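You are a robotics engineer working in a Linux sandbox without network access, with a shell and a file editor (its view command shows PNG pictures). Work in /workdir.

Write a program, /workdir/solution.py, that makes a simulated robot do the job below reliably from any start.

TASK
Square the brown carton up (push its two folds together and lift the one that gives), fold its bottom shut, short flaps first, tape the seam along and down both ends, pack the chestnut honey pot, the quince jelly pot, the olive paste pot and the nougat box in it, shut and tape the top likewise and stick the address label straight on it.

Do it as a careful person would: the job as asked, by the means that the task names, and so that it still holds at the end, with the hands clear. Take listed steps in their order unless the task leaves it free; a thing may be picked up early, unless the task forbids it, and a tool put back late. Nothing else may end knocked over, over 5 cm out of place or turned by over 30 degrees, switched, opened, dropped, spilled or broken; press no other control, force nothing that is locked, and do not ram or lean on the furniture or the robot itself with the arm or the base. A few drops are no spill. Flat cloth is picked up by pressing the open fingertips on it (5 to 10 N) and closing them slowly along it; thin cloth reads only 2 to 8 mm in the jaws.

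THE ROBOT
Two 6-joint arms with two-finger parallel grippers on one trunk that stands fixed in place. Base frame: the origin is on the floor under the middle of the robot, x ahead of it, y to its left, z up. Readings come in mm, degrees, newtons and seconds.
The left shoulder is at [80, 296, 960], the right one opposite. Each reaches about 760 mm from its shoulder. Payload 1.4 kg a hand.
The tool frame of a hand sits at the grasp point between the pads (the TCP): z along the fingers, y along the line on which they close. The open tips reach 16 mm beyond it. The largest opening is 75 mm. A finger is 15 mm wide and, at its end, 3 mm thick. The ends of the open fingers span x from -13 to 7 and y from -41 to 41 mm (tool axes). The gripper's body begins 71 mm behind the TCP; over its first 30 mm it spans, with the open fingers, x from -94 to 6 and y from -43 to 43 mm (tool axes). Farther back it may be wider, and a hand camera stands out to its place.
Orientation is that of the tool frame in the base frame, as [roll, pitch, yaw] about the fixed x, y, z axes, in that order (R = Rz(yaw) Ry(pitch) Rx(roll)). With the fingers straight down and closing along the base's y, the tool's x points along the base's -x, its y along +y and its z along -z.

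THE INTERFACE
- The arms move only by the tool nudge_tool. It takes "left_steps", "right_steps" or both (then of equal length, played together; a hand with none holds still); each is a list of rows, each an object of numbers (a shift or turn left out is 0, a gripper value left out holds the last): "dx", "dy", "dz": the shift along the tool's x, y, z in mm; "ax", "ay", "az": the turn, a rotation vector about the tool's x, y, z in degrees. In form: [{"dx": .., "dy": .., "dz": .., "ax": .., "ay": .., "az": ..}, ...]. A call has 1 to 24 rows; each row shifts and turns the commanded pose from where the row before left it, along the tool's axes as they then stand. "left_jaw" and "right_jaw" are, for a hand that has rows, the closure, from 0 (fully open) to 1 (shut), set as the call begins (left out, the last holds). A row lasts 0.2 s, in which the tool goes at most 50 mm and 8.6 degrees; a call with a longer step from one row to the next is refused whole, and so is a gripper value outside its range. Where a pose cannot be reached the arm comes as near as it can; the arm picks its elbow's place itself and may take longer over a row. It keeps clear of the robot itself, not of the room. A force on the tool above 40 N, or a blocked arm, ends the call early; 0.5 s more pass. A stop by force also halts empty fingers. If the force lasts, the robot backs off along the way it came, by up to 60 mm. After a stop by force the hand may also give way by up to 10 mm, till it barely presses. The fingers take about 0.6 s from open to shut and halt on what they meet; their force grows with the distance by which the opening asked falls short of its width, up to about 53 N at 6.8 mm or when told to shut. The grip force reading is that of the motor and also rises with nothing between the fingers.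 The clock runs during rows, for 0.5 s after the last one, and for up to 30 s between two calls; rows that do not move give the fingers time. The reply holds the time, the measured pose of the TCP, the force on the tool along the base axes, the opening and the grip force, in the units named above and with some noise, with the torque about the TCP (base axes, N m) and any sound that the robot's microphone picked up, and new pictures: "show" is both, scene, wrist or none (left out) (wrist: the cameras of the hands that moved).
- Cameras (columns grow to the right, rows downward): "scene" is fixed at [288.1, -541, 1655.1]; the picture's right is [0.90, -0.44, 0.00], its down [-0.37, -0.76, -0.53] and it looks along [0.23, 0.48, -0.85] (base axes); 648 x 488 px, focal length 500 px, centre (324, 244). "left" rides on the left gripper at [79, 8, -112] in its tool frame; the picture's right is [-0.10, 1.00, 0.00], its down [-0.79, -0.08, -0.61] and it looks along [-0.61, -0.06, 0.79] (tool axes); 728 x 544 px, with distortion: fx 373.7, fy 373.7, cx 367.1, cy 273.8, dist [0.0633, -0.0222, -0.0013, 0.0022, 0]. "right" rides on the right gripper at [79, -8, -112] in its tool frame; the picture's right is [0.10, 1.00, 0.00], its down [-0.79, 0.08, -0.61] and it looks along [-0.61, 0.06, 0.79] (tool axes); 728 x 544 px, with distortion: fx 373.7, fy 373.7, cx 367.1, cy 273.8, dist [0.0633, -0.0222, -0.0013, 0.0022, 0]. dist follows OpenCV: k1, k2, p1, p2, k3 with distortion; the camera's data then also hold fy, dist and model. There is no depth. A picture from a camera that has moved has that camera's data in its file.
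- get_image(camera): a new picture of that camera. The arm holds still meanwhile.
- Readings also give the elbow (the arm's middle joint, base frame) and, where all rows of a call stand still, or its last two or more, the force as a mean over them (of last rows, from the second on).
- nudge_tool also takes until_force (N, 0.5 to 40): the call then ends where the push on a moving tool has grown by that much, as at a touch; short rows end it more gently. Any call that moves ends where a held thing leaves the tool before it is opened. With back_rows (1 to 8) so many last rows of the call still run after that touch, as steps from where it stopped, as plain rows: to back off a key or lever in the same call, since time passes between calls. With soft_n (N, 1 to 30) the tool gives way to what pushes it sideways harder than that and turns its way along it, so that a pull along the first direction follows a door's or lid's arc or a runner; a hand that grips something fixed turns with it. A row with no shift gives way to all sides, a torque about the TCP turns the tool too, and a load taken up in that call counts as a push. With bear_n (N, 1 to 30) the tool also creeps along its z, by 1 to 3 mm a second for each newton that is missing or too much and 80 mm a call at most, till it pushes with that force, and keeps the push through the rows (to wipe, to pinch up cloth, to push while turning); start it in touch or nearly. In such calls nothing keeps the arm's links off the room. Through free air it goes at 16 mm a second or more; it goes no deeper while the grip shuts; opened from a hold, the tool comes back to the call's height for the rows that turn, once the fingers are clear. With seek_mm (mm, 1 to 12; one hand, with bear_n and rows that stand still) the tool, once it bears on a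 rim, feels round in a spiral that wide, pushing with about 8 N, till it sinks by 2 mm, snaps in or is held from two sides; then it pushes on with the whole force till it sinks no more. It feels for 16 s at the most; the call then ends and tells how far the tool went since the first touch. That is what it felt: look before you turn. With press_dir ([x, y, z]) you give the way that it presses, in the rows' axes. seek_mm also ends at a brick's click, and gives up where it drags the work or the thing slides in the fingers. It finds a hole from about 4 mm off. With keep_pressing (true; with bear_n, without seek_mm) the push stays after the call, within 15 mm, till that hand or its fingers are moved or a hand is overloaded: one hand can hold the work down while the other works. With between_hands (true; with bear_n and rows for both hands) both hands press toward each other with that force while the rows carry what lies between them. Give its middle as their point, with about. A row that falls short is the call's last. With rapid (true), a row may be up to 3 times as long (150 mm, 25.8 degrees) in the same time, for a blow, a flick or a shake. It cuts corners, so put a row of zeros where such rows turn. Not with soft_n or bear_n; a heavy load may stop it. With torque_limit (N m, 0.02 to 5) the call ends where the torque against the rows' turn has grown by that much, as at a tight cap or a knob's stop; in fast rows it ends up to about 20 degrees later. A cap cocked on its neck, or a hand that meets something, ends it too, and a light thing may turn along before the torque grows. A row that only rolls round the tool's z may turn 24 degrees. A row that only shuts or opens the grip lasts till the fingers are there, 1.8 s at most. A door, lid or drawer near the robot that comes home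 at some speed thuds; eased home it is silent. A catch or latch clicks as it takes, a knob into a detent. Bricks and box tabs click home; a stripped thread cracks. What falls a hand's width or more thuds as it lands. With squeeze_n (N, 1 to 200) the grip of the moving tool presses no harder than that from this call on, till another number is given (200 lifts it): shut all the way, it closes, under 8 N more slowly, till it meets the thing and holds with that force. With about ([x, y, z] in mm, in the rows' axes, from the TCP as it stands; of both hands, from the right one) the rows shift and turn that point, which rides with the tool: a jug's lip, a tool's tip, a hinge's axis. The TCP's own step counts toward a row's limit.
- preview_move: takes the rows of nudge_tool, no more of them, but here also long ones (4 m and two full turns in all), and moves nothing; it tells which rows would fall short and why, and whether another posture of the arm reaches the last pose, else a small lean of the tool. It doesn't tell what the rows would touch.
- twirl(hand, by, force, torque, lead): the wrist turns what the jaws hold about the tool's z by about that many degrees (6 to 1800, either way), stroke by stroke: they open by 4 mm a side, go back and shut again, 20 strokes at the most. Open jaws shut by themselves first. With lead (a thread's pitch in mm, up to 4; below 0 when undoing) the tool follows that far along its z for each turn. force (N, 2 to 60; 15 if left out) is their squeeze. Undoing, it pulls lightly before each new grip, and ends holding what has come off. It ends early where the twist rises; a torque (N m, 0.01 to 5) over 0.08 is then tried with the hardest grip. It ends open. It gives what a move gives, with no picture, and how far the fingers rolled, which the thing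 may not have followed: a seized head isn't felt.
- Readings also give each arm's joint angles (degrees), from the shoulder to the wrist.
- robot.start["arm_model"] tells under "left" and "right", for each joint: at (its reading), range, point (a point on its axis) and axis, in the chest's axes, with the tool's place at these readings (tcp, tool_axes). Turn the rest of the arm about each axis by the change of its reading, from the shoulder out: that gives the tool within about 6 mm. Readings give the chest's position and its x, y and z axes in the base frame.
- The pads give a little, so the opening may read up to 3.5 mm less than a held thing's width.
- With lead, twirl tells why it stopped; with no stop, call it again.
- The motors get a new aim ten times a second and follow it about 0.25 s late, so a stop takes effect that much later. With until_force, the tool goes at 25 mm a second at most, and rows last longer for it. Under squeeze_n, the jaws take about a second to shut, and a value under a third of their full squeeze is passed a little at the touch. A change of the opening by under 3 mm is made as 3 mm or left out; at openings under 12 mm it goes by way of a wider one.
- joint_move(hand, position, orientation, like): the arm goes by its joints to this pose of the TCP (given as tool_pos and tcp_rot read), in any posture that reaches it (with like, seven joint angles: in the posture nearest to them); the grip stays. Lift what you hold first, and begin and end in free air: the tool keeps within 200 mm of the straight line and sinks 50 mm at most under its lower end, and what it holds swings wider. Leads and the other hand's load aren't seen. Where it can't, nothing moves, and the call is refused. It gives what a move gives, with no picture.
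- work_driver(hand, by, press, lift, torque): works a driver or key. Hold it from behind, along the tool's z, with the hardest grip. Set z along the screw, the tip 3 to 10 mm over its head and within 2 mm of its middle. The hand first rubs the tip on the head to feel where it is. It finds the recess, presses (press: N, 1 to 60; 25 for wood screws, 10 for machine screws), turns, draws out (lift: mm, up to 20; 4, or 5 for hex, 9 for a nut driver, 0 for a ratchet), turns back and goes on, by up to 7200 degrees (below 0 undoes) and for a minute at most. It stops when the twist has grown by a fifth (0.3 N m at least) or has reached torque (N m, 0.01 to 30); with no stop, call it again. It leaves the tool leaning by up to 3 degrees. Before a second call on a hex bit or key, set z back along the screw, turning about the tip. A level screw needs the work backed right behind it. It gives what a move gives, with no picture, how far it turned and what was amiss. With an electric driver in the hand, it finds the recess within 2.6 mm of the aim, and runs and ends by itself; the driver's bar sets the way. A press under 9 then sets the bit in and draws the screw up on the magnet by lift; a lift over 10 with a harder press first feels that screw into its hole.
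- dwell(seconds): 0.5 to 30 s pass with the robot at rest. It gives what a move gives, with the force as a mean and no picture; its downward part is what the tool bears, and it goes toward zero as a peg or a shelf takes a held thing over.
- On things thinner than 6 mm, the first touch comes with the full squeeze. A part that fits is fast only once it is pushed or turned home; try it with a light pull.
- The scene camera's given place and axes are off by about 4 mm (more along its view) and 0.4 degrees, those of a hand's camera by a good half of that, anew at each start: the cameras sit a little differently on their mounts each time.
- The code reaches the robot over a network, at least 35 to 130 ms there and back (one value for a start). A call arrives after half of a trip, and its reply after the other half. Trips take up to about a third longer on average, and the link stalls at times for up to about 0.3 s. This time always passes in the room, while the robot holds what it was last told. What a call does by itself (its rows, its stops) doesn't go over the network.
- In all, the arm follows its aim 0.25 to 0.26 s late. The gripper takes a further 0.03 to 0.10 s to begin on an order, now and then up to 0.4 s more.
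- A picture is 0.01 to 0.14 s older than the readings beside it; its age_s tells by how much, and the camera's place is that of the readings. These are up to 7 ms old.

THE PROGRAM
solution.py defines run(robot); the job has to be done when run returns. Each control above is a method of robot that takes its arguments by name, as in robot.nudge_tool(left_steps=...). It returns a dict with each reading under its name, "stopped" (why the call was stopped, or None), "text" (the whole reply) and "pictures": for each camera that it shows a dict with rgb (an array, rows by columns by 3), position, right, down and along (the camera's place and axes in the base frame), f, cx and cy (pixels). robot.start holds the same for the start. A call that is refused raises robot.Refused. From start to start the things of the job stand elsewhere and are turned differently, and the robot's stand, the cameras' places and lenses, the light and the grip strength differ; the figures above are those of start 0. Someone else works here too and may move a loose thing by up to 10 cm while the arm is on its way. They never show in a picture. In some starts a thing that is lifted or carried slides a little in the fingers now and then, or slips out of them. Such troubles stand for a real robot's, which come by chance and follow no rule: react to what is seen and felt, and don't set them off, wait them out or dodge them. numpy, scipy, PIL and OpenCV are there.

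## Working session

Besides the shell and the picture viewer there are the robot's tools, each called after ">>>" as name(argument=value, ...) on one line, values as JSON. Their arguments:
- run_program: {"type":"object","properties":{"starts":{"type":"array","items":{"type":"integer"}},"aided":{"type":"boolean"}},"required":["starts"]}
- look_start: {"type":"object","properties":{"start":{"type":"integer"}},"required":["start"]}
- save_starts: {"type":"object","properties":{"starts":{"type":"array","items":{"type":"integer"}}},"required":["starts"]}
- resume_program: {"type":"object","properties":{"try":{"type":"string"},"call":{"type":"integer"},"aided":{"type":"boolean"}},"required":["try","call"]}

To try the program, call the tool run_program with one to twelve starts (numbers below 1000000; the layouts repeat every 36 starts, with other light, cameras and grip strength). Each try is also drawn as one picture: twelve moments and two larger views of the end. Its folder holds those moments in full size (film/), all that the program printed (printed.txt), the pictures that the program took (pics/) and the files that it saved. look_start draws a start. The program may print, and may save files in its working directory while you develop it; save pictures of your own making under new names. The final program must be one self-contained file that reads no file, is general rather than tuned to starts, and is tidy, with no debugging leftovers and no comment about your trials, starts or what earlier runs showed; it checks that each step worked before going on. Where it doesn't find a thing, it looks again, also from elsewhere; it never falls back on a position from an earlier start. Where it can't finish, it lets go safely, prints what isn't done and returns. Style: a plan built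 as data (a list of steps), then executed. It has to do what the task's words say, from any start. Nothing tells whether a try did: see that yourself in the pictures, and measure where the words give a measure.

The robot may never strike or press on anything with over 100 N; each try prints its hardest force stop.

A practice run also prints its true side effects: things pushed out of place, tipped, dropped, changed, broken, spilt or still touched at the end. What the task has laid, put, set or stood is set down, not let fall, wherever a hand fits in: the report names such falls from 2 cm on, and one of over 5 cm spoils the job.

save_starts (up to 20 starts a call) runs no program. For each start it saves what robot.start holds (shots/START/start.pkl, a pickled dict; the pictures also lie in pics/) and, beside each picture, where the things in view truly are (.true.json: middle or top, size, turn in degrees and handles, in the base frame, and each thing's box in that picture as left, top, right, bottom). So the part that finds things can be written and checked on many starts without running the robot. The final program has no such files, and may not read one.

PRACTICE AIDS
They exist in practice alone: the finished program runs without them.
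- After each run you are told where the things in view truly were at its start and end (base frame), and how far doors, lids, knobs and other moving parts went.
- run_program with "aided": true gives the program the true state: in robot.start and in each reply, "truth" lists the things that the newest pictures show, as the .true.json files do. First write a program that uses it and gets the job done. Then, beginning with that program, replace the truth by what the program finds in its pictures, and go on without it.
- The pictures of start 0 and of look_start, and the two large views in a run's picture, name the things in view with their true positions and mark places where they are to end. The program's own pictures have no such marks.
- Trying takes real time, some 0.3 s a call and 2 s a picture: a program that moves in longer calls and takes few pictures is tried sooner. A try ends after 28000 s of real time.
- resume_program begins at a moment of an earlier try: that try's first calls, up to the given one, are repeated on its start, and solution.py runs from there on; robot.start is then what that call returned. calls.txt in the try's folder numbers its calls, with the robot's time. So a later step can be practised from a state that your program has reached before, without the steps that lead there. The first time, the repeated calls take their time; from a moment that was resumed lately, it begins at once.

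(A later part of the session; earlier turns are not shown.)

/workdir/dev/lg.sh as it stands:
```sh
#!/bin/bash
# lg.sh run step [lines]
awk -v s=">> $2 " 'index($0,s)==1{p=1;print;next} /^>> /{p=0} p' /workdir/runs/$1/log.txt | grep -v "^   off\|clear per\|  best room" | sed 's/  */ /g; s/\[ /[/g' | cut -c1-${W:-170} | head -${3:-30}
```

```bash
cd /workdir; cat src/g_flaps.py
```

```text
    # ---- the flaps

    def sides(self):
        """The walls at the seam's left and right end, the far one and the near one."""
        return [self.carton.wall_toward(way) for way in (SEAM, -SEAM, FAR, -FAR)]

    def folding(self, end, *stages, start=None):
        """The carton at moments on its way through stages of flap angles; the first moment comes twice."""
        states = [start or self.carton] * 2
        for goals in stages:
            start = states[-1].flaps[end]
            count = int(max(abs(goal - start[wall]) for wall, goal in goals.items()) / 14) + 1
            states += [states[-1].folded(end, {wall: start[wall] + k / count * (goal - start[wall])
                                               for wall, goal in goals.items()}) for k in range(1, count + 1)]
        return states

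    def pinches(self, states, end, wall, corner=None, count=4000):
        """Ways for a hand to pinch a flap and go with it, beginning clear of it; and their cost.

        It is taken at its free edge, or at the corner that lies toward a direction.
        """
        random, flaps = self.rig.random, [state.flap(end, wall) for state in states]
        along, slant = random.uniform(-1, 1, count) * (flaps[0].half[0] - 20), random.uniform(-62, 62, count)
        depth, cost = np.full(count, 20.0), 0.1 * np.abs(slant)
        if corner is not None:
            sign, depth = np.sign(flaps[0].frame[:3, 0] @ corner), random.uniform(16, 30, count)
            along, slant = sign * (flaps[0].half[0] - random.uniform(14, 24, count)), sign * (65 + slant / 3)
        rotation = spin(1, slant) @ DOWN @ spin(2, random.choice([0, 180], count))
        grips = pose(np.outer(along, X) + np.outer(FLAP / 2 - depth, Z), rotation)
        ways = np.array([flap.frame for flap in flaps]) @ grips[:, None]
        ways[:, 0] = ways[:, 0] @ pose(-52 * Z)
        return ways, cost

    def pinch(self, hand, way):
        if not 1.2 < self.grasp(hand, way[0], way[1], 32, 30) < 6:
            raise Trouble('the flap is not in the fingers')

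    def pushes(self, states, end, wall, outs, sideways, toward, width=0.0, count=4000):
        """Ways for a fingertip to follow a flap, beginning clear of it; and their cost.

        The tip slips from outs[0] to outs[1] from the hinge, at a place in the range sideways, counted from
        the flap's middle toward a direction. Of open fingers, the outer one pushes and both end level.
        """
        random, outward = self.rig.random, states[0].outward(wall)
        side = np.cross(Z, outward) * np.sign(np.cross(Z, outward) @ toward)
        angles = np.array([state.flaps[end, wall] for state in states])
        share = (angles - angles[0]) / (angles[-1] - angles[0])
        points, normals = map(np.array, zip(*[state.on_flap(end, wall, out) for state, out
                                              in zip(states, outs[0] + share * (outs[1] - outs[0]))]))
        points[0] += 12 * normals[0] + 30 * Z
        points[1] += 6 * normals[1]
        points = points + random.uniform(*sideways, (count, 1, 1)) * side
        first = random.uniform(-15, 55, count)
        last = np.zeros(count) if width else random.uniform(-25, 55, count)
        lean = (first[:, None] + np.outer(last - first, share))[..., None]
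        slant = random.uniform(-50, 50, (count, 1, 1)) + random.uniform(-25, 25, (count, 1, 1)) * (1 - share[:, None])
        pointing = -(outward * sin(lean) + Z * cos(lean)) * cos(slant) + side * sin(slant)
        if width:
            flip = random.choice([-1, 1], (count, 1, 1))
            rotation = axes(pointing, y=outward * flip)
            points = points - rotation[..., 1] * flip * (width / 2 + TIP_HALF[1])
        else:
            rotation = axes(pointing, random.normal(0, 1, (count, 1, 3)) * (1, 1, 0))
        return touching(points, normals, rotation), 0.2 * np.abs(first - 25) + 0.1 * np.abs(slant[:, -1, 0])

    def bend(self, states, end, walls, corner=None):
        """Each hand pinches the flap of its wall and takes it through the carton's states; they keep hold."""
        rig, ways, other = self.rig, {}, None
        for hand, wall in walls.items():
            skip = ['other'] * (other is None and len(walls) > 1)
            ways[hand] = self.pick(hand, states, self.pinches(states, end, wall, corner), 16, skip, other)
            other = rig[hand].reach(ways[hand])[0]
        for hand, way in ways.items():
            self.pinch(hand, way)
        rig.move({hand: way[2:-1] for hand, way in ways.items()}, step=7, twist=3.5, hold=15)
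        rig.settle({hand: way[-2] for hand, way in ways.items()})
        print('   bent', *[change_between(rig[hand].tool, way[-2]) for hand, way in ways.items()], *[rig[hand].force for hand in ways])
        rig.move({hand: way[-1] for hand, way in ways.items()}, step=7, twist=3.5)
        self.keep(states[-1])

    def lean_flap(self, end, wall):
        """The right hand leans a short flap in and keeps hold; it pulls the carton square and into place meanwhile."""
        carton = self.carton
        square = carton.opened_to(135 - carton.opened / 2, (wall + 2) % 4)
        states = [carton, carton, square] + [square.folded(end, {wall: angle})
                                             for angle in np.linspace(carton.flaps[end, wall], 52, 6)[1:]]
        there = states[-1].changed(opened=90).placed(self.bench, self.sides()[0], SEAM)
        self.bend(states + [there, there.folded(end, {wall: 30})], end, {RIGHT: wall})

    def span_flaps(self, end, carton, skip=()):
        """How the right hand's open fingers push the right short flap down and come to rest on both."""
        _, right, far, _ = self.sides()
        states = self.folding(end, {right: 97}, start=carton)
        with self.rig.keeping_free([carton.folded(end, {far: angle}).flap(end, far) for angle in (20, 40, 60, 80)]):
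            return states, self.pick(RIGHT, states, self.pushes(states, end, right, (70, 72), (15, 55), -FAR, 75), 75, skip)

    def lean_left_flap(self, end):
        left = self.sides()[0]
        if self.carton.flaps[end, left] < 18:
            self.spread_long_flaps(end, -2 if self.troubled else 2.5)
            self.lean_flap(end, left)
            self.let_go(RIGHT)
            self.find_carton([RIGHT], shear=4, flaps=3)
        if self.carton.flaps[end, left] < 18:
            raise Trouble('the short flap does not go in')

    def spread_long_flaps(self, end, most):
        """Bends the long flaps out if they lean in by more than an angle, so that the short ones pass between them."""
        for wall in self.sides()[2:]:
            if self.carton.flaps[end, wall] > most:
                states = self.folding(end, {wall: -20}, {wall: -8})
                self.let_go(first_possible(lambda hand: self.bend(states, end, {hand: wall}) or hand, (RIGHT, LEFT)))
                self.clear_hands()

    def fold_short_flaps(self, end):
        """Folds both short flaps down and leans the far long one over them, which keeps them there."""
        rig, (left, right, far, near) = self.rig, self.sides()
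        if self.carton.flaps[end, far] > 22:
            return self.keep(self.carton.folded(end, {left: 86, right: 86}))
        if self.carton.flaps[end, right] < 18:
            self.lean_flap(end, right)
            self.find_carton([LEFT], shear=3, flaps=3, reach=30)
        else:
            self.bring_to(self.bench)
            self.keep(self.carton.folded(end, {left: 25, right: 25}))
        HOOK(self, 'locked')
        states = self.folding(end, {left: 99})
        later = rig.joints(RIGHT, self.span_flaps(end, states[-1], ['other'])[1])
        with rig.keeping_free([Balls(*rig[RIGHT].balls(later[[0, 2, 4, -1]], 75))]):
            way = self.pick(LEFT, states, self.pushes(states, end, left, (33, 37), (-55, 55), FAR))
        self.follow({LEFT: way}, {LEFT: 0}, states[-1], 0)
        self.release(RIGHT)
        self.find_carton([RIGHT], shear=2, flaps=4, reach=30)
        HOOK(self, 'shortL')
        states, way = self.span_flaps(end, self.carton)
        self.follow({RIGHT: way}, {RIGHT: 75}, states[-1])
        rig.back_off(LEFT, 40)
        self.keep(self.carton.folded(end, {left: 95}))
        HOOK(self, 'shorts')
        try:
            self.find_carton([LEFT], shear=2, flaps=2, reach=40)
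            self.lean_long_flap(end, far)
        finally:
            rig.move({RIGHT: way[-2::-1]}, step=14)
        self.keep(self.carton.folded(end, {left: 86, right: 86}))
        rig.park(RIGHT)
        self.let_go(LEFT)
        self.find_carton([LEFT], shear=2, flaps=4)
        if self.carton.flaps[end, far] < 22:
            raise Trouble('the long flap does not stay over the short ones')

    def fold_long_flaps(self, end):
        far, near = self.sides()[2:]
        self.bring_to(self.bench)
        if end == BOTTOM and self.carton.flaps[end, near] < 22:
            self.lean_long_flap(end, near)
            self.let_go(LEFT)
            self.find_carton([LEFT], shear=2, flaps=4)
        HOOK(self, 'long')
        self.crease(end)
        if self.carton.flaps[end, [far, near]].min() < 38:
            raise Trouble('the long flaps spring back too far')

    def lean_long_flap(self, end, wall):
        """The left hand takes a long flap by its corner, bends it as far as there is room and keeps hold."""
        def bend(angle):
            states = self.folding(end, {wall: angle}) + [self.carton.folded(end, {wall: 0.6 * angle})]
            self.bend(states, end, {LEFT: wall}, SEAM)
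        first_possible(bend, (70, 63, 57, 52, 47))

    def crease(self, end):
        """Presses both leaning long flaps right down, from opposite sides, so that they spring back less."""
        rig, (far, near) = self.rig, self.sides()[2:]
        states = self.folding(end, {far: 89, near: 89})
        top = pose(self.carton.frame[:3, 3] + HINGE[FRONT] * Z, axes(Z, SEAM))
        rig.grip(LEFT, 0)
        with rig.keeping_free([block((-300, -30), (-200, 200), (100, 400), top)]):
            left = self.pick(LEFT, states, self.pushes(states, end, far, (65, 60), (0, 15), SEAM), skip=['other'])
        right = self.pick(RIGHT, states, self.pushes(states, end, near, (65, 60), (-15, 0), SEAM),
                          other=rig[LEFT].reach(left)[0])
        self.follow({LEFT: left, RIGHT: right}, {LEFT: 0, RIGHT: 0}, self.carton.folded(end, {far: 48, near: 48}))
        rig.robot.dwell(seconds=8)
        rig.move({LEFT: left[-2::-1], RIGHT: right[-2::-1]}, step=14)
        rig.park(LEFT)
        self.find_carton([RIGHT], shear=1, flaps=4, reach=30)

    # ---- turning over

    def clasps(self, path, wall, spot, count=3000):
        """Ways for shut fingertips to press on a wall and go with the carton, beginning and ending clear; and their cost.

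        The spot is given in the carton's axes, from the wall's middle. The hand may tip less than the carton,
        which then swings on the fingertips by its own weight.
        """
        random, frames = self.rig.random, np.array([state.boxes()[wall].frame for state in path])
        own_axes = frames[0, :3, :3].T @ path[0].frame[:3, :3]
        around, slant, lag = random.uniform((0, 25, 0), (360, 72, 0.7), (count, 1, 3)).T[..., None].swapaxes(1, 2)
        rotation = axes((X * cos(around) + Z * sin(around)) * sin(slant) + Y * cos(slant), random.normal(0, 1, (count, 1, 3)))
        rotation = spin(1, own_axes[1, 0] * lag[..., 0] * [path[0].tipped - state.tipped for state in path]) @ rotation
        grips = touching(own_axes @ spot - CARD / 2 * Y, -Y, rotation)
        grips[:, [0, -1]] = shifted(grips[:, [0, -1]], -22 * Y)
        return frames @ grips, (0.3 * np.abs(slant - 45) + 60 * lag).ravel()

    def tip_over(self, goal, spot, lift=14.0):
        """Takes the carton between both hands' fingertips and sets it down as the goal shows it."""
        rig, start = self.rig, self.carton
        change = np.r_[goal.spot[:2] - start.spot[:2], wrap(goal.spot[2] - start.spot[2])]
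        path = [start.changed(spot=start.spot + change * k, tipped=start.tipped + k * (goal.tipped - start.tipped))
                for k in np.linspace(0, 1, 7)]
        heights = np.array([place(state.frame, spot)[2] for state in path])
        lifts = lift + np.maximum.accumulate(heights) - heights
        path = [start] * 2 + [state.changed(lift=height) for state, height in zip(path, lifts)] + [goal] * 2
        walls = dict(zip(HANDS, self.sides()))
        right = self.pick(RIGHT, path, self.clasps(path, walls[RIGHT], spot), skip=['other'])
        left = self.pick(LEFT, path, self.clasps(path, walls[LEFT], spot), other=rig.joints(RIGHT, right))
        ways = {LEFT: left, RIGHT: right}
        for hand, way in ways.items():
            rig.travel(hand, way[0], jaws={hand: 0}, margin=15)
            rig.guide(hand, TIP)
        for k, force in [(0, 0), (1, 0), (1, 3), *((k, 12) for k in range(1, len(path) - 1)), (-2, 0), (-1, 0)]:
            off = rig.glide({hand: way[k] for hand, way in ways.items()},
                            {hand: -force * path[k].outward(wall) for hand, wall in walls.items()})
            HOOK(self, k, off)
        self.keep(goal)
        self.find_carton([RIGHT], shear=1, flaps=3, others=[goal.changed(tipped=goal.tipped + by) for by in (-90, 90) if lift])

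    def bring_to(self, middle, within=45.0):
        """Slides the carton to a place, with its seam the usual way, unless it stands so."""
        goal = self.carton.placed(middle, self.sides()[0], SEAM)
        if norm(goal.rim() - self.carton.rim()).max() > within:
            self.tip_over(goal, (0, 0, 0), 0)

    def turn_upright(self):
        """Tips the carton by quarter turns, each time holding it where it comes to hang as it is to stand."""
        self.make_room()
        for _ in range(4):
            tipped, middle, spot = -90, self.packing, (0, 5 * cos(self.carton.tipped), 36)
            if self.carton.tipped == 90:
                tipped, middle, spot = 0, self.bench, (0, 60, 2)
            if self.carton.tipped != -90:
                self.tip_over(self.carton.changed(tipped=tipped).placed(middle, self.sides()[0], SEAM), spot)
        if self.carton.tipped != -90:
            raise Trouble('the carton does not come upright')

    def swing_short_flaps(self, angle, rest, middle):
        """Both hands bend the short top flaps to an angle, from which they spring back, and draw the carton to a place."""
        left, right = self.sides()[:2]
        states = self.folding(TOP, {left: angle, right: angle}) + [self.carton.folded(TOP, {left: rest, right: rest})]
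        self.bend(states + [states[-1].placed(middle, left, SEAM)] * 2, TOP, {LEFT: left, RIGHT: right})
        for hand in HANDS:
            self.let_go(hand)
        self.rig.park(LEFT)
        self.find_carton([RIGHT], shear=0.3, flaps=5)

    def raise_short_flaps(self):
        for name in GOODS:
            self.rig.things.pop(name, None)
        self.spread_long_flaps(TOP, 1.3)
        first_possible(lambda angle: self.swing_short_flaps(angle, KEPT * angle - 12, self.bench), (18, 10, 3))

    def open_out(self):
        self.swing_short_flaps(-52, -28, self.packing)
        self.rig.park(RIGHT)
```

```bash
cd /workdir; cat src/c_rig.py
```

```text
# ---------------------------------------------------------------- the robot

ARM_SPREAD = vec(.7, .7, .7, 2, 2, 2.5, 8, 5, 4, .3, .3, 2.5, 2, 3.5, .25, .25, .25)
SCENE_SPREAD = vec(3, 3, 4, .3, .3, .3)
MAY_TOUCH = np.repeat([24, 24, 14, 8, 3, 3, 0, 0, 0, 0], 2)


class Arm:
    """What is known of one arm. Its errors: joint zeros, shift and tilt of its base, shift and turn of its camera."""

    def __init__(self, hand, start):
        self.hand, self.taken_at = hand, None
        self.carry()
        self.note(start)
        self.aim = self.read
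        self.given_mount = inverse(self.read) @ camera_frame(start['pictures'][hand])
        self.calibrate(np.zeros(len(ARM_SPREAD)))

    def carry(self, name=None, load=np.zeros((0, 4))):
        """Notes what rides with the tool, and balls that cover it in the tool's axes."""
        self.carried, self.load = name, load

    def unpack(self, errors):
        shoulder = shoulder_axis(self.hand)
        base = pose(shoulder + errors[6:9], turn([errors[9], errors[10] - 0.85, 0])) @ pose(-shoulder)
        return errors[:6], base, nudged(self.given_mount, errors[11:])

    def calibrate(self, errors):
        self.errors = errors
        self.offset, self.base, self.mount = self.unpack(errors)

    def note(self, reply):
        rotation = Rotation.from_euler('xyz', reply[self.hand + '_tcp_rot'], degrees=True).as_matrix()
        self.read = pose(reply[self.hand + '_tool_pos'], rotation)
        self.width, self.force = reply[self.hand + '_width'], np.array(reply[self.hand + '_wrist_force'])

    def angles(self, read):
        """True joint angles at a tool frame as the robot reads it."""
        q = solve(self.hand, read)[0] + self.offset
        return q + sag(q)

    def reading(self, q):
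        return forward(self.hand, q - sag(q - sag(q)) - self.offset)

    def forward(self, q):
        return self.base @ forward(self.hand, q)

    def camera(self, q_read, errors):
        offset, base, mount = self.unpack(errors)
        return base @ forward(self.hand, q_read + offset + sag(q_read + offset)) @ mount

    @property
    def q(self):
        return self.angles(self.read)

    @property
    def q_goal(self):
        return self.angles(self.aim)

    @property
    def tool(self):
        return self.forward(self.q)

    @property
    def goal(self):
        return self.forward(self.q_goal)

    @property
    def lag(self):
        return self.goal[:3, 3] - self.tool[:3, 3]

    def balls(self, q=None, width=None):
        riding = [body_balls(self.hand), self.load, finger_balls(self.width if width is None else width)]
        middles, radii = arm_balls(self.hand, self.q if q is None else q, np.vstack(riding))
        return place(self.base, middles), radii

    def reach(self, frames):
        """True joint angles for tool frames, and the room that the joints have left."""
        q, room = solve(self.hand, inverse(self.base) @ frames)
        return q, np.minimum(room, np.minimum(q - self.offset - LIMITS[:, 0], LIMITS[:, 1] - q + self.offset).min(-1))


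def row_between(a, b):
    step = inverse(a) @ b
    numbers = np.r_[step[:3, 3], turn_of(step[:3, :3])]
    return {key: round(float(n), 4) for key, n in zip(('dx', 'dy', 'dz', 'ax', 'ay', 'az'), numbers)}


class Rig:
    """Moves the arms, takes pictures and keeps the blocks that stand for the things around."""

    def __init__(self, robot):
        self.robot, self.random = robot, np.random.default_rng(0)
        self.arms = {hand: Arm(hand, robot.start) for hand in HANDS}
        self.casts = {name: colour_cast(picture['rgb']) for name, picture in robot.start['pictures'].items()}
        self.scene_error = np.zeros(6)
        self.things, self.heard, self.leeway = {}, [], 0.0

    def __getitem__(self, hand):
        return self.arms[hand]

    # ---- seeing

    def picture(self, camera):
        view = View(camera, self.robot.get_image(camera=camera)['pictures'][camera], self.casts[camera])
        if camera in HANDS:
            arm = self[camera]
            view.q = solve(camera, view.read @ inverse(arm.given_mount))[0]
            view.hidden |= view.outline(own_hand_parts(arm.width), arm.mount, grow=8)
        view.frame = self.camera_pose(view)
        for hand in HANDS:
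            if hand != camera:
                view.hide_balls(*self[hand].balls())
        view.hidden |= view.outline([box.corners() for box in TRUNK[:1]], grow=2) * (view.frame[0, 3] < 400)
        return view

    def camera_pose(self, view, errors=None):
        """A camera's true frame, given the errors of the left arm, the right arm and the scene camera."""
        errors = np.r_[self[LEFT].errors, self[RIGHT].errors, self.scene_error] if errors is None else errors
        if view.q is None:
            return nudged(view.read, errors[-6:])
        return self[view.camera].camera(view.q, errors[:-6].reshape(2, -1)[HANDS.index(view.camera)])

    # ---- keeping clear

    @contextmanager
    def keeping_free(self, room):
        """For a while, ways keep out of this room too."""
        self.things['free'] = room
        try:
            yield
        finally:
            del self.things['free']

    def clearance(self, hand, q, skip=(), width=None, work=None, other=None, apart=8.0):
        """Least distance from an arm at q (..., 6) to the things, the table, the trunk and the other arm.

        work: blocks that the fingertips may touch; then they may touch the table too.
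        """
        middles, radii = self[hand].balls(q, width)
        gap = middles[..., 2] - TABLE
        if work is not None:
            for box in work:
                gap = np.minimum(gap, box.distance(middles))
            gap[..., -len(MAY_TOUCH):] += MAY_TOUCH
        for name, boxes in [('trunk', TRUNK), *self.things.items()]:
            if name not in (*skip, self[LEFT].carried, self[RIGHT].carried):
                for box in boxes:
                    gap = np.minimum(gap, box.distance(middles))
        if 'other' not in skip:
            theirs, their_radii = self[LEFT if hand == RIGHT else RIGHT].balls(other)
            square = ((middles ** 2).sum(-1)[..., None] + (theirs ** 2).sum(-1)[..., None, :]
                      - 2 * middles @ np.swapaxes(theirs, -1, -2))
            gap = np.minimum(gap, (np.sqrt(np.maximum(square, 0)) - their_radii).min(-1) - apart)
        for which in HANDS:
            base = norm(middles - shoulder_axis(which) + 20 * Z) - 73
            gap[..., UPPER.stop:] = np.minimum(gap, base)[..., UPPER.stop:]
        load = slice(-len(MAY_TOUCH) - len(self[hand].load), -len(MAY_TOUCH))
        for part, links in ((RIDING, UPPER), (load, LOWER)):
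            own = norm(middles[..., part, None, :] - middles[..., None, links, :]) - radii[links]
            gap[..., part] = np.minimum(gap[..., part], own.min(-1))
        return (gap - radii).min(-1)

    def choose(self, hand, ways, cost, skip=(), width=None, work=None, margin=15.0, need=4.0, **others):
        """Of many ways (n, k, 4, 4) to do a thing, the cheapest that the hand can follow in the clear: its index."""
        q, room = self[hand].reach(ways)
        room = room.min(1)
        cost = cost + 3 * np.maximum(14 - room, 0) + 0.5 * np.maximum(np.abs(q[..., 4] - 90).max(1) - 50, 0)
        jumps = (np.abs(np.diff(q, axis=1)).max(-1) > 100) & (norm(np.diff(ways[..., :3, 3], axis=1)) < 80)
        order = np.argsort(cost)
        order = order[((room > 5) & ~jumps.any(1))[order]][:1500]
        best, least = None, np.inf
        for part in np.array_split(order, len(order) // 30 + 1):
            if not len(part) or cost[part[0]] > least:
                break
            gap = self.clearance(hand, q[part], skip, width, work, **others).min(1)
            total = np.where(gap < need - self.leeway, np.inf, cost[part] + 3 * np.maximum(margin - gap, 0))
            if total.min() < least:
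                best, least = part[total.argmin()], total.min()
                self.chosen = vec(room[best], gap[total.argmin()], least)
        if best is None:
            raise NoRoom(f'the {hand} hand has no room at {ways[0, 0, :3, 3].round()}')
        return best

    def joint_line(self, hand, a, b, step, twist):
        """Joint angles along the line from a (left out) to b, so close that each is one row's way."""
        frames = forward(hand, np.linspace(a, b, 9))
        shift = norm(np.diff(frames[:, :3, 3], axis=0)).max()
        angle = norm(turn_of(np.swapaxes(frames[:-1, :3, :3], 1, 2) @ frames[1:, :3, :3])).max()
        return np.linspace(a, b, max(1, int(np.ceil(8 * max(shift / step, angle / twist)))) + 1)[1:]

    def route(self, hand, goal, margin=22.0, skip=(), tries=250):
        """Joint angles of waypoints on a clear way to the goal; None if no way is found."""
        arm = self[hand]
        ends = np.array([arm.q_goal, goal])
        tight = np.minimum(self.clearance(hand, ends, skip) - 2, margin)

        def clear(a, b):
            line = self.joint_line(hand, a, b, 15, 5)
            away = np.abs(line[:, None] - ends).max(-1)
            need = np.minimum(margin, (tight + np.maximum(away - 2, 0) * 0.8).min(-1))
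            return (self.clearance(hand, line, skip) >= need).all()

        def shortcut(points):
            kept = [0]
            while kept[-1] < len(points) - 1:
                kept.append(next(k for k in range(len(points) - 1, kept[-1], -1)
                                 if k == kept[-1] + 1 or clear(points[kept[-1]], points[k])))
            return [points[k] for k in kept[1:]]
        if clear(*ends):
            return [goal]
        trees = [[[end]] for end in ends]
        for attempt in range(tries):
            side = attempt % 2
            branch = trees[side][self.random.integers(len(trees[side])) if attempt > 7 else 0]
            tool = arm.forward(branch[-1])
            back = self.random.uniform(20, 130) * unit(Z * self.random.uniform(0, 2) - tool[:3, 2]
                                                       + self.random.normal(0, 0.6, 3) * (attempt > 1))
            point, room = arm.reach(shifted(tool, back))
            if room < 2 or attempt % 6 > 3:
                point = branch[-1] + self.random.uniform(0, 0.5) * (HOME - branch[-1]) + self.random.normal(0, 9, 6)
                point = np.clip(point, LIMITS[:, 0] + 8, LIMITS[:, 1] - 8)
            if clear(branch[-1], point):
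                trees[side].append(branch + [point])
                for far in sorted(trees[1 - side], key=lambda b: norm(b[-1] - point))[:3]:
                    if clear(point, far[-1]):
                        halves = (trees[0][-1], far) if side == 0 else (far, trees[1][-1])
                        return shortcut(halves[0] + halves[1][::-1])
        return None

    # ---- moving

    def synchronise(self, hand):
        """Makes the commanded pose known by asking for the pose where the hand is."""
        arm = self[hand]
        arm.aim = arm.read
        angles = Rotation.from_matrix(arm.aim[:3, :3]).as_euler('xyz', degrees=True)
        with suppress(self.robot.Refused):
            arm.note(self.robot.joint_move(hand=hand, position=arm.aim[:3, 3].tolist(), orientation=angles.tolist(),
                                           like=np.insert(solve(hand, arm.aim)[0], 2, 0).tolist()))

    def play(self, rows, jaws=(), hold=0, **options):
        """Runs the arms through true joint angles, a row each."""
        for hand, width in dict(jaws).items():
            options[hand + '_jaw'], self[hand].taken_at = float(np.clip(1 - width / 75, 0, 1)), None
        self.send({hand: [self[hand].reading(q) for q in line] for hand, line in rows.items()}, hold, options)

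    def send(self, aims, hold, options):
        """Commands tool frames. It goes on after a row that fell a little short, and after a loose thing left the fingers."""
        if any(aims.values()):
            aims = self.side_by_side(aims, {hand: self[hand].aim for hand in aims}, 48, 8.5)
        aims = {hand: [self[hand].aim, *frames] for hand, frames in aims.items()}
        aims = {hand: frames + frames[-1:] * hold for hand, frames in aims.items()}
        count = len(next(iter(aims.values()))) - 1
        for first in range(0, count, 24):
            steps = {hand + '_steps': [row_between(a, b) for a, b in zip(frames[first:first + 24], frames[first + 1:])]
                     for hand, frames in aims.items()}
            reply = self.reply = self.robot.nudge_tool(**steps, **options)
            self.heard += re.findall(r'\w+', ' '.join(re.findall(r'heard:(.*)', reply['text'])))
            for arm in self.arms.values():
                arm.note(reply)
            for hand, frames in aims.items():
                self[hand].aim = frames[min(first + 24, count)]
            if reply['stopped'] or 'out of reach' in reply['text']:
                aims = {hand: aims.get(hand, [self[hand].aim] * (count + 1)) for hand in HANDS}
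                for hand in HANDS:
                    self.synchronise(hand)
                slid = re.search(r'row (?P<row>\d+) \((?P<hand>\w+) hand.*left the tool', reply['stopped'] or '')
                short = re.search(r'(?P<hand>\w+) hand out of reach.*\(row (?P<row>\d+):.*short by (\d|1[0-2])\b',
                                  reply['text'])
                slight = slid if reply['stopped'] else short
                if not slight or slid and self[slid['hand']].taken_at is not None:
                    raise Stopped(reply['stopped'] or 'an arm has fallen short')
                done = first + int(slight['row'])
                if not slid:
                    aims[slight['hand']][done] = self[slight['hand']].aim
                return self.send({hand: frames[done:] for hand, frames in aims.items()}, 0, options)

    def side_by_side(self, ways, starts, step, twist, least=1):
        """For each hand as many tool frames, a row apart, on straight lines through the frames of its way."""
        ways = {hand: [starts[hand]] + list(np.reshape(way, (-1, 4, 4))) for hand, way in ways.items()}
        frames = {hand: [] for hand in ways}
        for k in range(1, len(next(iter(ways.values())))):
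            count = max(least * (k == 1), *(len(between(way[k - 1], way[k], step, twist)) for way in ways.values()))
            for hand, way in ways.items():
                change = change_between(way[k - 1], way[k])
                frames[hand] += [nudged(way[k - 1], change * n / count) for n in range(1, count + 1)]
        return {hand: np.array(line) for hand, line in frames.items()}

    def joints(self, hand, frames):
        q, room = self[hand].reach(frames)
        if room.min() < 0:
            raise Trouble(f'the {hand} hand does not reach {frames[room.argmin()][:3, 3].round()}')
        return q

    def move(self, ways, step=20.0, twist=6.0, **options):
        """Moves hands in straight lines through tool frames, side by side; each hand has as many."""
        frames = self.side_by_side(ways, {hand: self[hand].goal for hand in ways}, step, twist)
        self.play({hand: self.joints(hand, line) for hand, line in frames.items()}, **options)

    def shift(self, hand, by, **options):
        self.move({hand: shifted(self[hand].goal, by)}, **options)

    def back_off(self, hand, distance):
        """Draws a hand back along its fingers, as far as it reaches."""
        frames = self[hand].goal @ pose(np.outer(np.linspace(0, -distance, 12), Z))
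        self.move({hand: frames[np.cumprod(self[hand].reach(frames[1:])[1] > 0).sum()]})

    def grip(self, hand, width, hold=3, **options):
        self.play({hand: []}, jaws={hand: width}, hold=hold, **options)

    def travel(self, hand, target, step=36.0, twist=8.0, margin=22.0, skip=(), **options):
        """Takes a hand to a tool frame or to joint angles, around what is in the way."""
        arm = self[hand]
        goal, room = (target, 0) if np.ndim(target) == 1 else arm.reach(target)
        if room < 0:
            raise Trouble(f'the {hand} hand does not reach {target[:3, 3].round()}')
        points = self.route(hand, goal, margin, skip) or self.route(hand, goal, margin / 3, skip, 800)
        if points is None:
            raise Trouble(f'no clear way for the {hand} hand')
        points = [arm.q_goal] + points
        self.play({hand: np.vstack([self.joint_line(hand, a, b, step, twist) for a, b in zip(points, points[1:])])}, **options)

    def settle(self, targets, within=1.5, rounds=2):
        """Takes out what is left between where the hands are and where they should be."""
        for _ in range(rounds):
            errors = {hand: change_between(self[hand].tool, target) for hand, target in targets.items()}
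            if all(norm(e[:3]) < within and norm(e[3:]) < within / 2 for e in errors.values()):
                break
            limit = vec(8, 8, 8, 2.5, 2.5, 2.5)
            self.move({hand: nudged(self[hand].goal, np.clip(0.8 * e, -limit, limit)) for hand, e in errors.items()})

    def guide(self, hand, point):
        """Begins to lead a point of the tool closely, from where it is now; see glide."""
        arm = self[hand]
        arm.point, arm.led, arm.bias, arm.slack, arm.push = point, arm.tool, arm.q_goal - arm.q, np.zeros(6), np.zeros(3)

    def glide(self, ways, forces=(), step=5.0, twist=3.0, **options):
        """Leads guided hands through tool frames, while they come to push with forces.

        The soft joints are led ahead by what the force and their friction take; what is still missed
        is learnt for the next stretch. Tells by how much each hand is off in the end.
        """
        forces = {hand: np.asarray(dict(forces).get(hand, 0 * Z), float) for hand in ways}
        rows, missed = {}, {}
        for hand, frames in self.side_by_side(ways, {hand: self[hand].led for hand in ways}, step, twist, 3).items():
            arm, line = self[hand], self.joints(hand, np.concatenate([[self[hand].led], frames]))
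            rows[hand] = []
            for share, before, q in zip(np.linspace(0, 1, len(line))[1:], line, line[1:]):
                arm.slack = np.clip(arm.slack + 2 * (q - before), -STICK, STICK)
                push = arm.push + (forces[hand] - arm.push) * share
                rows[hand].append(q + arm.bias + arm.slack + GIVE * (push @ rates(hand, q, arm.point)[:3]))
            arm.led, arm.push = frames[-1], forces[hand]
        self.play(rows, **options)
        for hand, force in forces.items():
            arm, weights = self[hand], vec(1, 1, 1, 3, 3, 3)
            missed[hand] = change_between(arm.tool @ pose(arm.point), arm.led @ pose(arm.point))
            free = missed[hand] - np.r_[force * (force @ missed[hand][:3]) / max(force @ force, 1e-6), 0, 0, 0]
            slopes = rates(hand, arm.q, arm.point) * weights[:, None]
            change = np.linalg.solve(slopes.T @ slopes + 0.5 * np.eye(6), slopes.T @ (free * weights))
            arm.bias = arm.bias + 0.7 * np.clip(change, -2.5, 2.5)
        return missed

    def feel(self, hand, frame, push, farthest=28.0, step=3.5):
        """Leads a guided hand on from a frame the way of a push, till it no longer follows. Tells how far it has got."""
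        way, went = unit(push), []
        for depth in np.arange(0, farthest, step):
            went.append(depth - self.glide({hand: shifted(frame, depth * way)}, {hand: push})[hand][:3] @ way)
            if len(went) > 2 and went[-1] - went[-3] < step and depth - went[-1] > 3:
                break
        print('   feel', np.array(went), self[hand].force @ way)
        return went[-1]

    def look(self, hand, target, direction=-Z, distance=350.0, roll=None, pixel=(367, 150), margin=30.0, firm=1.0):
        """A picture of the target from a clear place, as near as can be to the given line of sight."""
        arm, count = self[hand], 2500
        sight = unit(unit(direction) + self.random.normal(0, 1, (count, 3)) * self.random.uniform(0, 0.5, (count, 1)))
        far = distance * self.random.uniform(0.8, 1.3, count)
        own_sight = arm.mount[:3, :3] @ vec((pixel[0] - 367) / 374, (pixel[1] - 274) / 374, 1)
        rotation = axes(sight, self.random.normal(0, 1, (count, 3))) @ axes(own_sight, X).T
        q, room = arm.reach(pose(target - sight * far[:, None] - rotation @ arm.mount[:3, 3], rotation))
        cost = firm * np.degrees(np.arccos(np.clip(sight @ unit(direction), -1, 1))) + 40 * np.abs(np.log(far / distance))
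        cost += 0.04 * np.abs(q - arm.q).sum(1) if roll is None else 0.3 * np.abs(q[:, 5] - roll)
        order = [k for k in np.argsort(cost) if room[k] > 6 and 25 < q[k, 4] < 155][:150]
        free = [k for k, gap in zip(order, self.clearance(hand, q[order])) if gap > margin] if order else []
        for k in free[:4]:
            if self.route(hand, q[k], tries=60) is not None:
                self.travel(hand, q[k], hold=2)
                return self.picture(hand)
        return None

    def tour(self, hand, target, count):
        """Pictures of the target from postures that differ as much as can be."""
        arm, views = self[hand], []
        q = self.random.uniform([-60, -30, 20, -70, 35, -110], [100, 90, 165, 80, 145, 110], (120000, 6))
        camera = arm.forward(q) @ arm.mount
        seen = np.einsum('nij,ni->nj', camera[:, :3, :3], target - camera[:, :3, 3])
        across, down = (seen[:, :2] / np.maximum(seen[:, 2:], 1)).T
        steep = camera[:, 2, 3] - target[2] > 0.6 * norm(seen)
        q = q[steep & (seen[:, 2] > 220) & (norm(seen) < 520) & (np.abs(across) < 0.3) & (np.abs(down + 0.27) < 0.15)]
        q = q[self.clearance(hand, q) > 28]
        picked = list(q[:1])
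        while 0 < len(picked) < min(count, len(q)):
            picked.append(q[norm((q[:, None] - picked) * vec(1, 1.3, 1.3, 1, .8, .5)).min(1).argmax()])
        while picked:
            goal = picked.pop(int(norm(picked - arm.q).argmin()))
            if self.route(hand, goal, tries=60) is not None:
                self.travel(hand, goal, hold=2)
                views.append(self.picture(hand))
        return views

    def park(self, hand, **options):
        self.travel(hand, HOME, **options)


HOME = vec(-25, -15, 110, 72, 90, 0)
```

```bash
cd /workdir; W=220 dev/lg.sh 090_start96 10 30; echo; W=200 dev/lg.sh 090_start96 11 8; echo ----; W=200 dev/lg.sh 090_start91 4 30;  W=200 dev/lg.sh 090_start91 5 30
```

```text
>> 10 turn it upright 2118s
right [14.9 19. 42.8] [399. -318.4 854.3] [44.4 82.8 -34.3] [0.4 53.9 -84.2]
left [22.2 16.5 12.7] [268.3 -97.2 858.2] [52. -58.7 -62. ] [-10.5 -98. -16.9]
 #636 v4 fit [353. -187.4 -148.3] o90 B[90 90 90 90] T[0 -1 -1 2] q0.80/174
 [end] #637 bB90 fB90 lB90 rB90 C[396,-158,722] y122 t0 lw90 bT1 fT1 rT1
== 10 call 637 t1216.8

>> 11 open its top out 2193s
 WHY left reach 47 of 4000 per pt [47 2774 3641 3645 3608 3612 3641 3429 3429]
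 gaps [37.7 7.3 7.3 7.3 7.3 7.3 7.3 7.3 7.3] z [-18.7 -6.8 -98. ] [7.9 -49.4 -86.6] [(7, 'work', 11, 'pt', 1, 'ball', 44), (21, 'trunk', 0, 'pt', 5, 'ball', 22), (33, 'work', 8, 'pt', 1, 'ball', 41)]
RETRY the left hand has no room at [326. -77. 918.]
 #649 v5 fit [357.3 -185.7 -147.9] o90 B[90 90 90 90] T[-2 10 -1 4] q0.76/254
 WHY left reach 0 of 4000 per pt [0 2321 3619 3680 3642 3614 3619 3649 3441 3441]
RETRY the left hand has no room at [290. -104. 925.]
 #667 v7 fit [356.4 -185. -147.6] o90 B[90 90 90 90] T[-2 11 -1 4] q0.76/332
----
>> 4 stand it on its head 701s
right [14.9 9.2 23. ] [369.3 -146.5 865.6] [95.2 -1.9 -30.7] [24.2 -8.9 -96.6]
 grasp [0.3 -0.6 -0.2 -0.2 0.1 -0.2] 2.9
 #275 v2 fit [421.5 -175.1 -141.2] o62 B[0 1 -15 -1] T[1 0 0 -1] q0.95/117
 [end] #276 bB-14 fB-0 lB1 rB-1 C[480,-137,851] y128 t90 lw62 bT0 rT1
== 4 call 276 t493.4
>> 5 push it on till it stays square 773s
right [14.6 9.2 18.5] [416.3 -240.7 959.5] [21. 1.5 -97.8] [17.9 10.9 -97.8]
left [11.4 4.6 52.2] [253.5 -99.8 838.1] [53.5 18.2 -82.5] [55. 12.9 -82.5]
 grasp [0.2 0.7 0.3 0.2 0.3 0. ] 2.8
 [past] #286 bB-14 lB0 rB-1 C[421,-107,853] y96 t91 lw133 bT0 fT0 rT1
 #299 v5 fit [401.5 -152.3 -146.8] o88 B[0 0 -15 -1] T[1 0 0 -1] q0.41/141
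RETRY the carton is not to be seen as it should be
 #320 v9 fit [401.5 -152.3 -146.8] o88 B[0 0 -15 -1] T[1 0 0 -1] q0.45/331
RETRY the carton is not to be seen as it should be
 #340 v9 fit [401.5 -152.3 -146.8] o88 B[0 0 -15 -1] T[1 0 0 -1] q0.46/400
RETRY the carton is not to be seen as it should be
 #361 v9 fit [401.5 -152.3 -146.8] o88 B[0 0 -15 -1] T[1 0 0 -1] q0.47/408
RETRY the carton is not to be seen as it should be
5 push it on till it stays square: Trouble('the carton is not to be seen as it should be') @attempt
 [fail] #367 bB-14 fB0 lB0 rB-1 C[390,-117,851] y77 t90 lw70 fT1 lT-0
```

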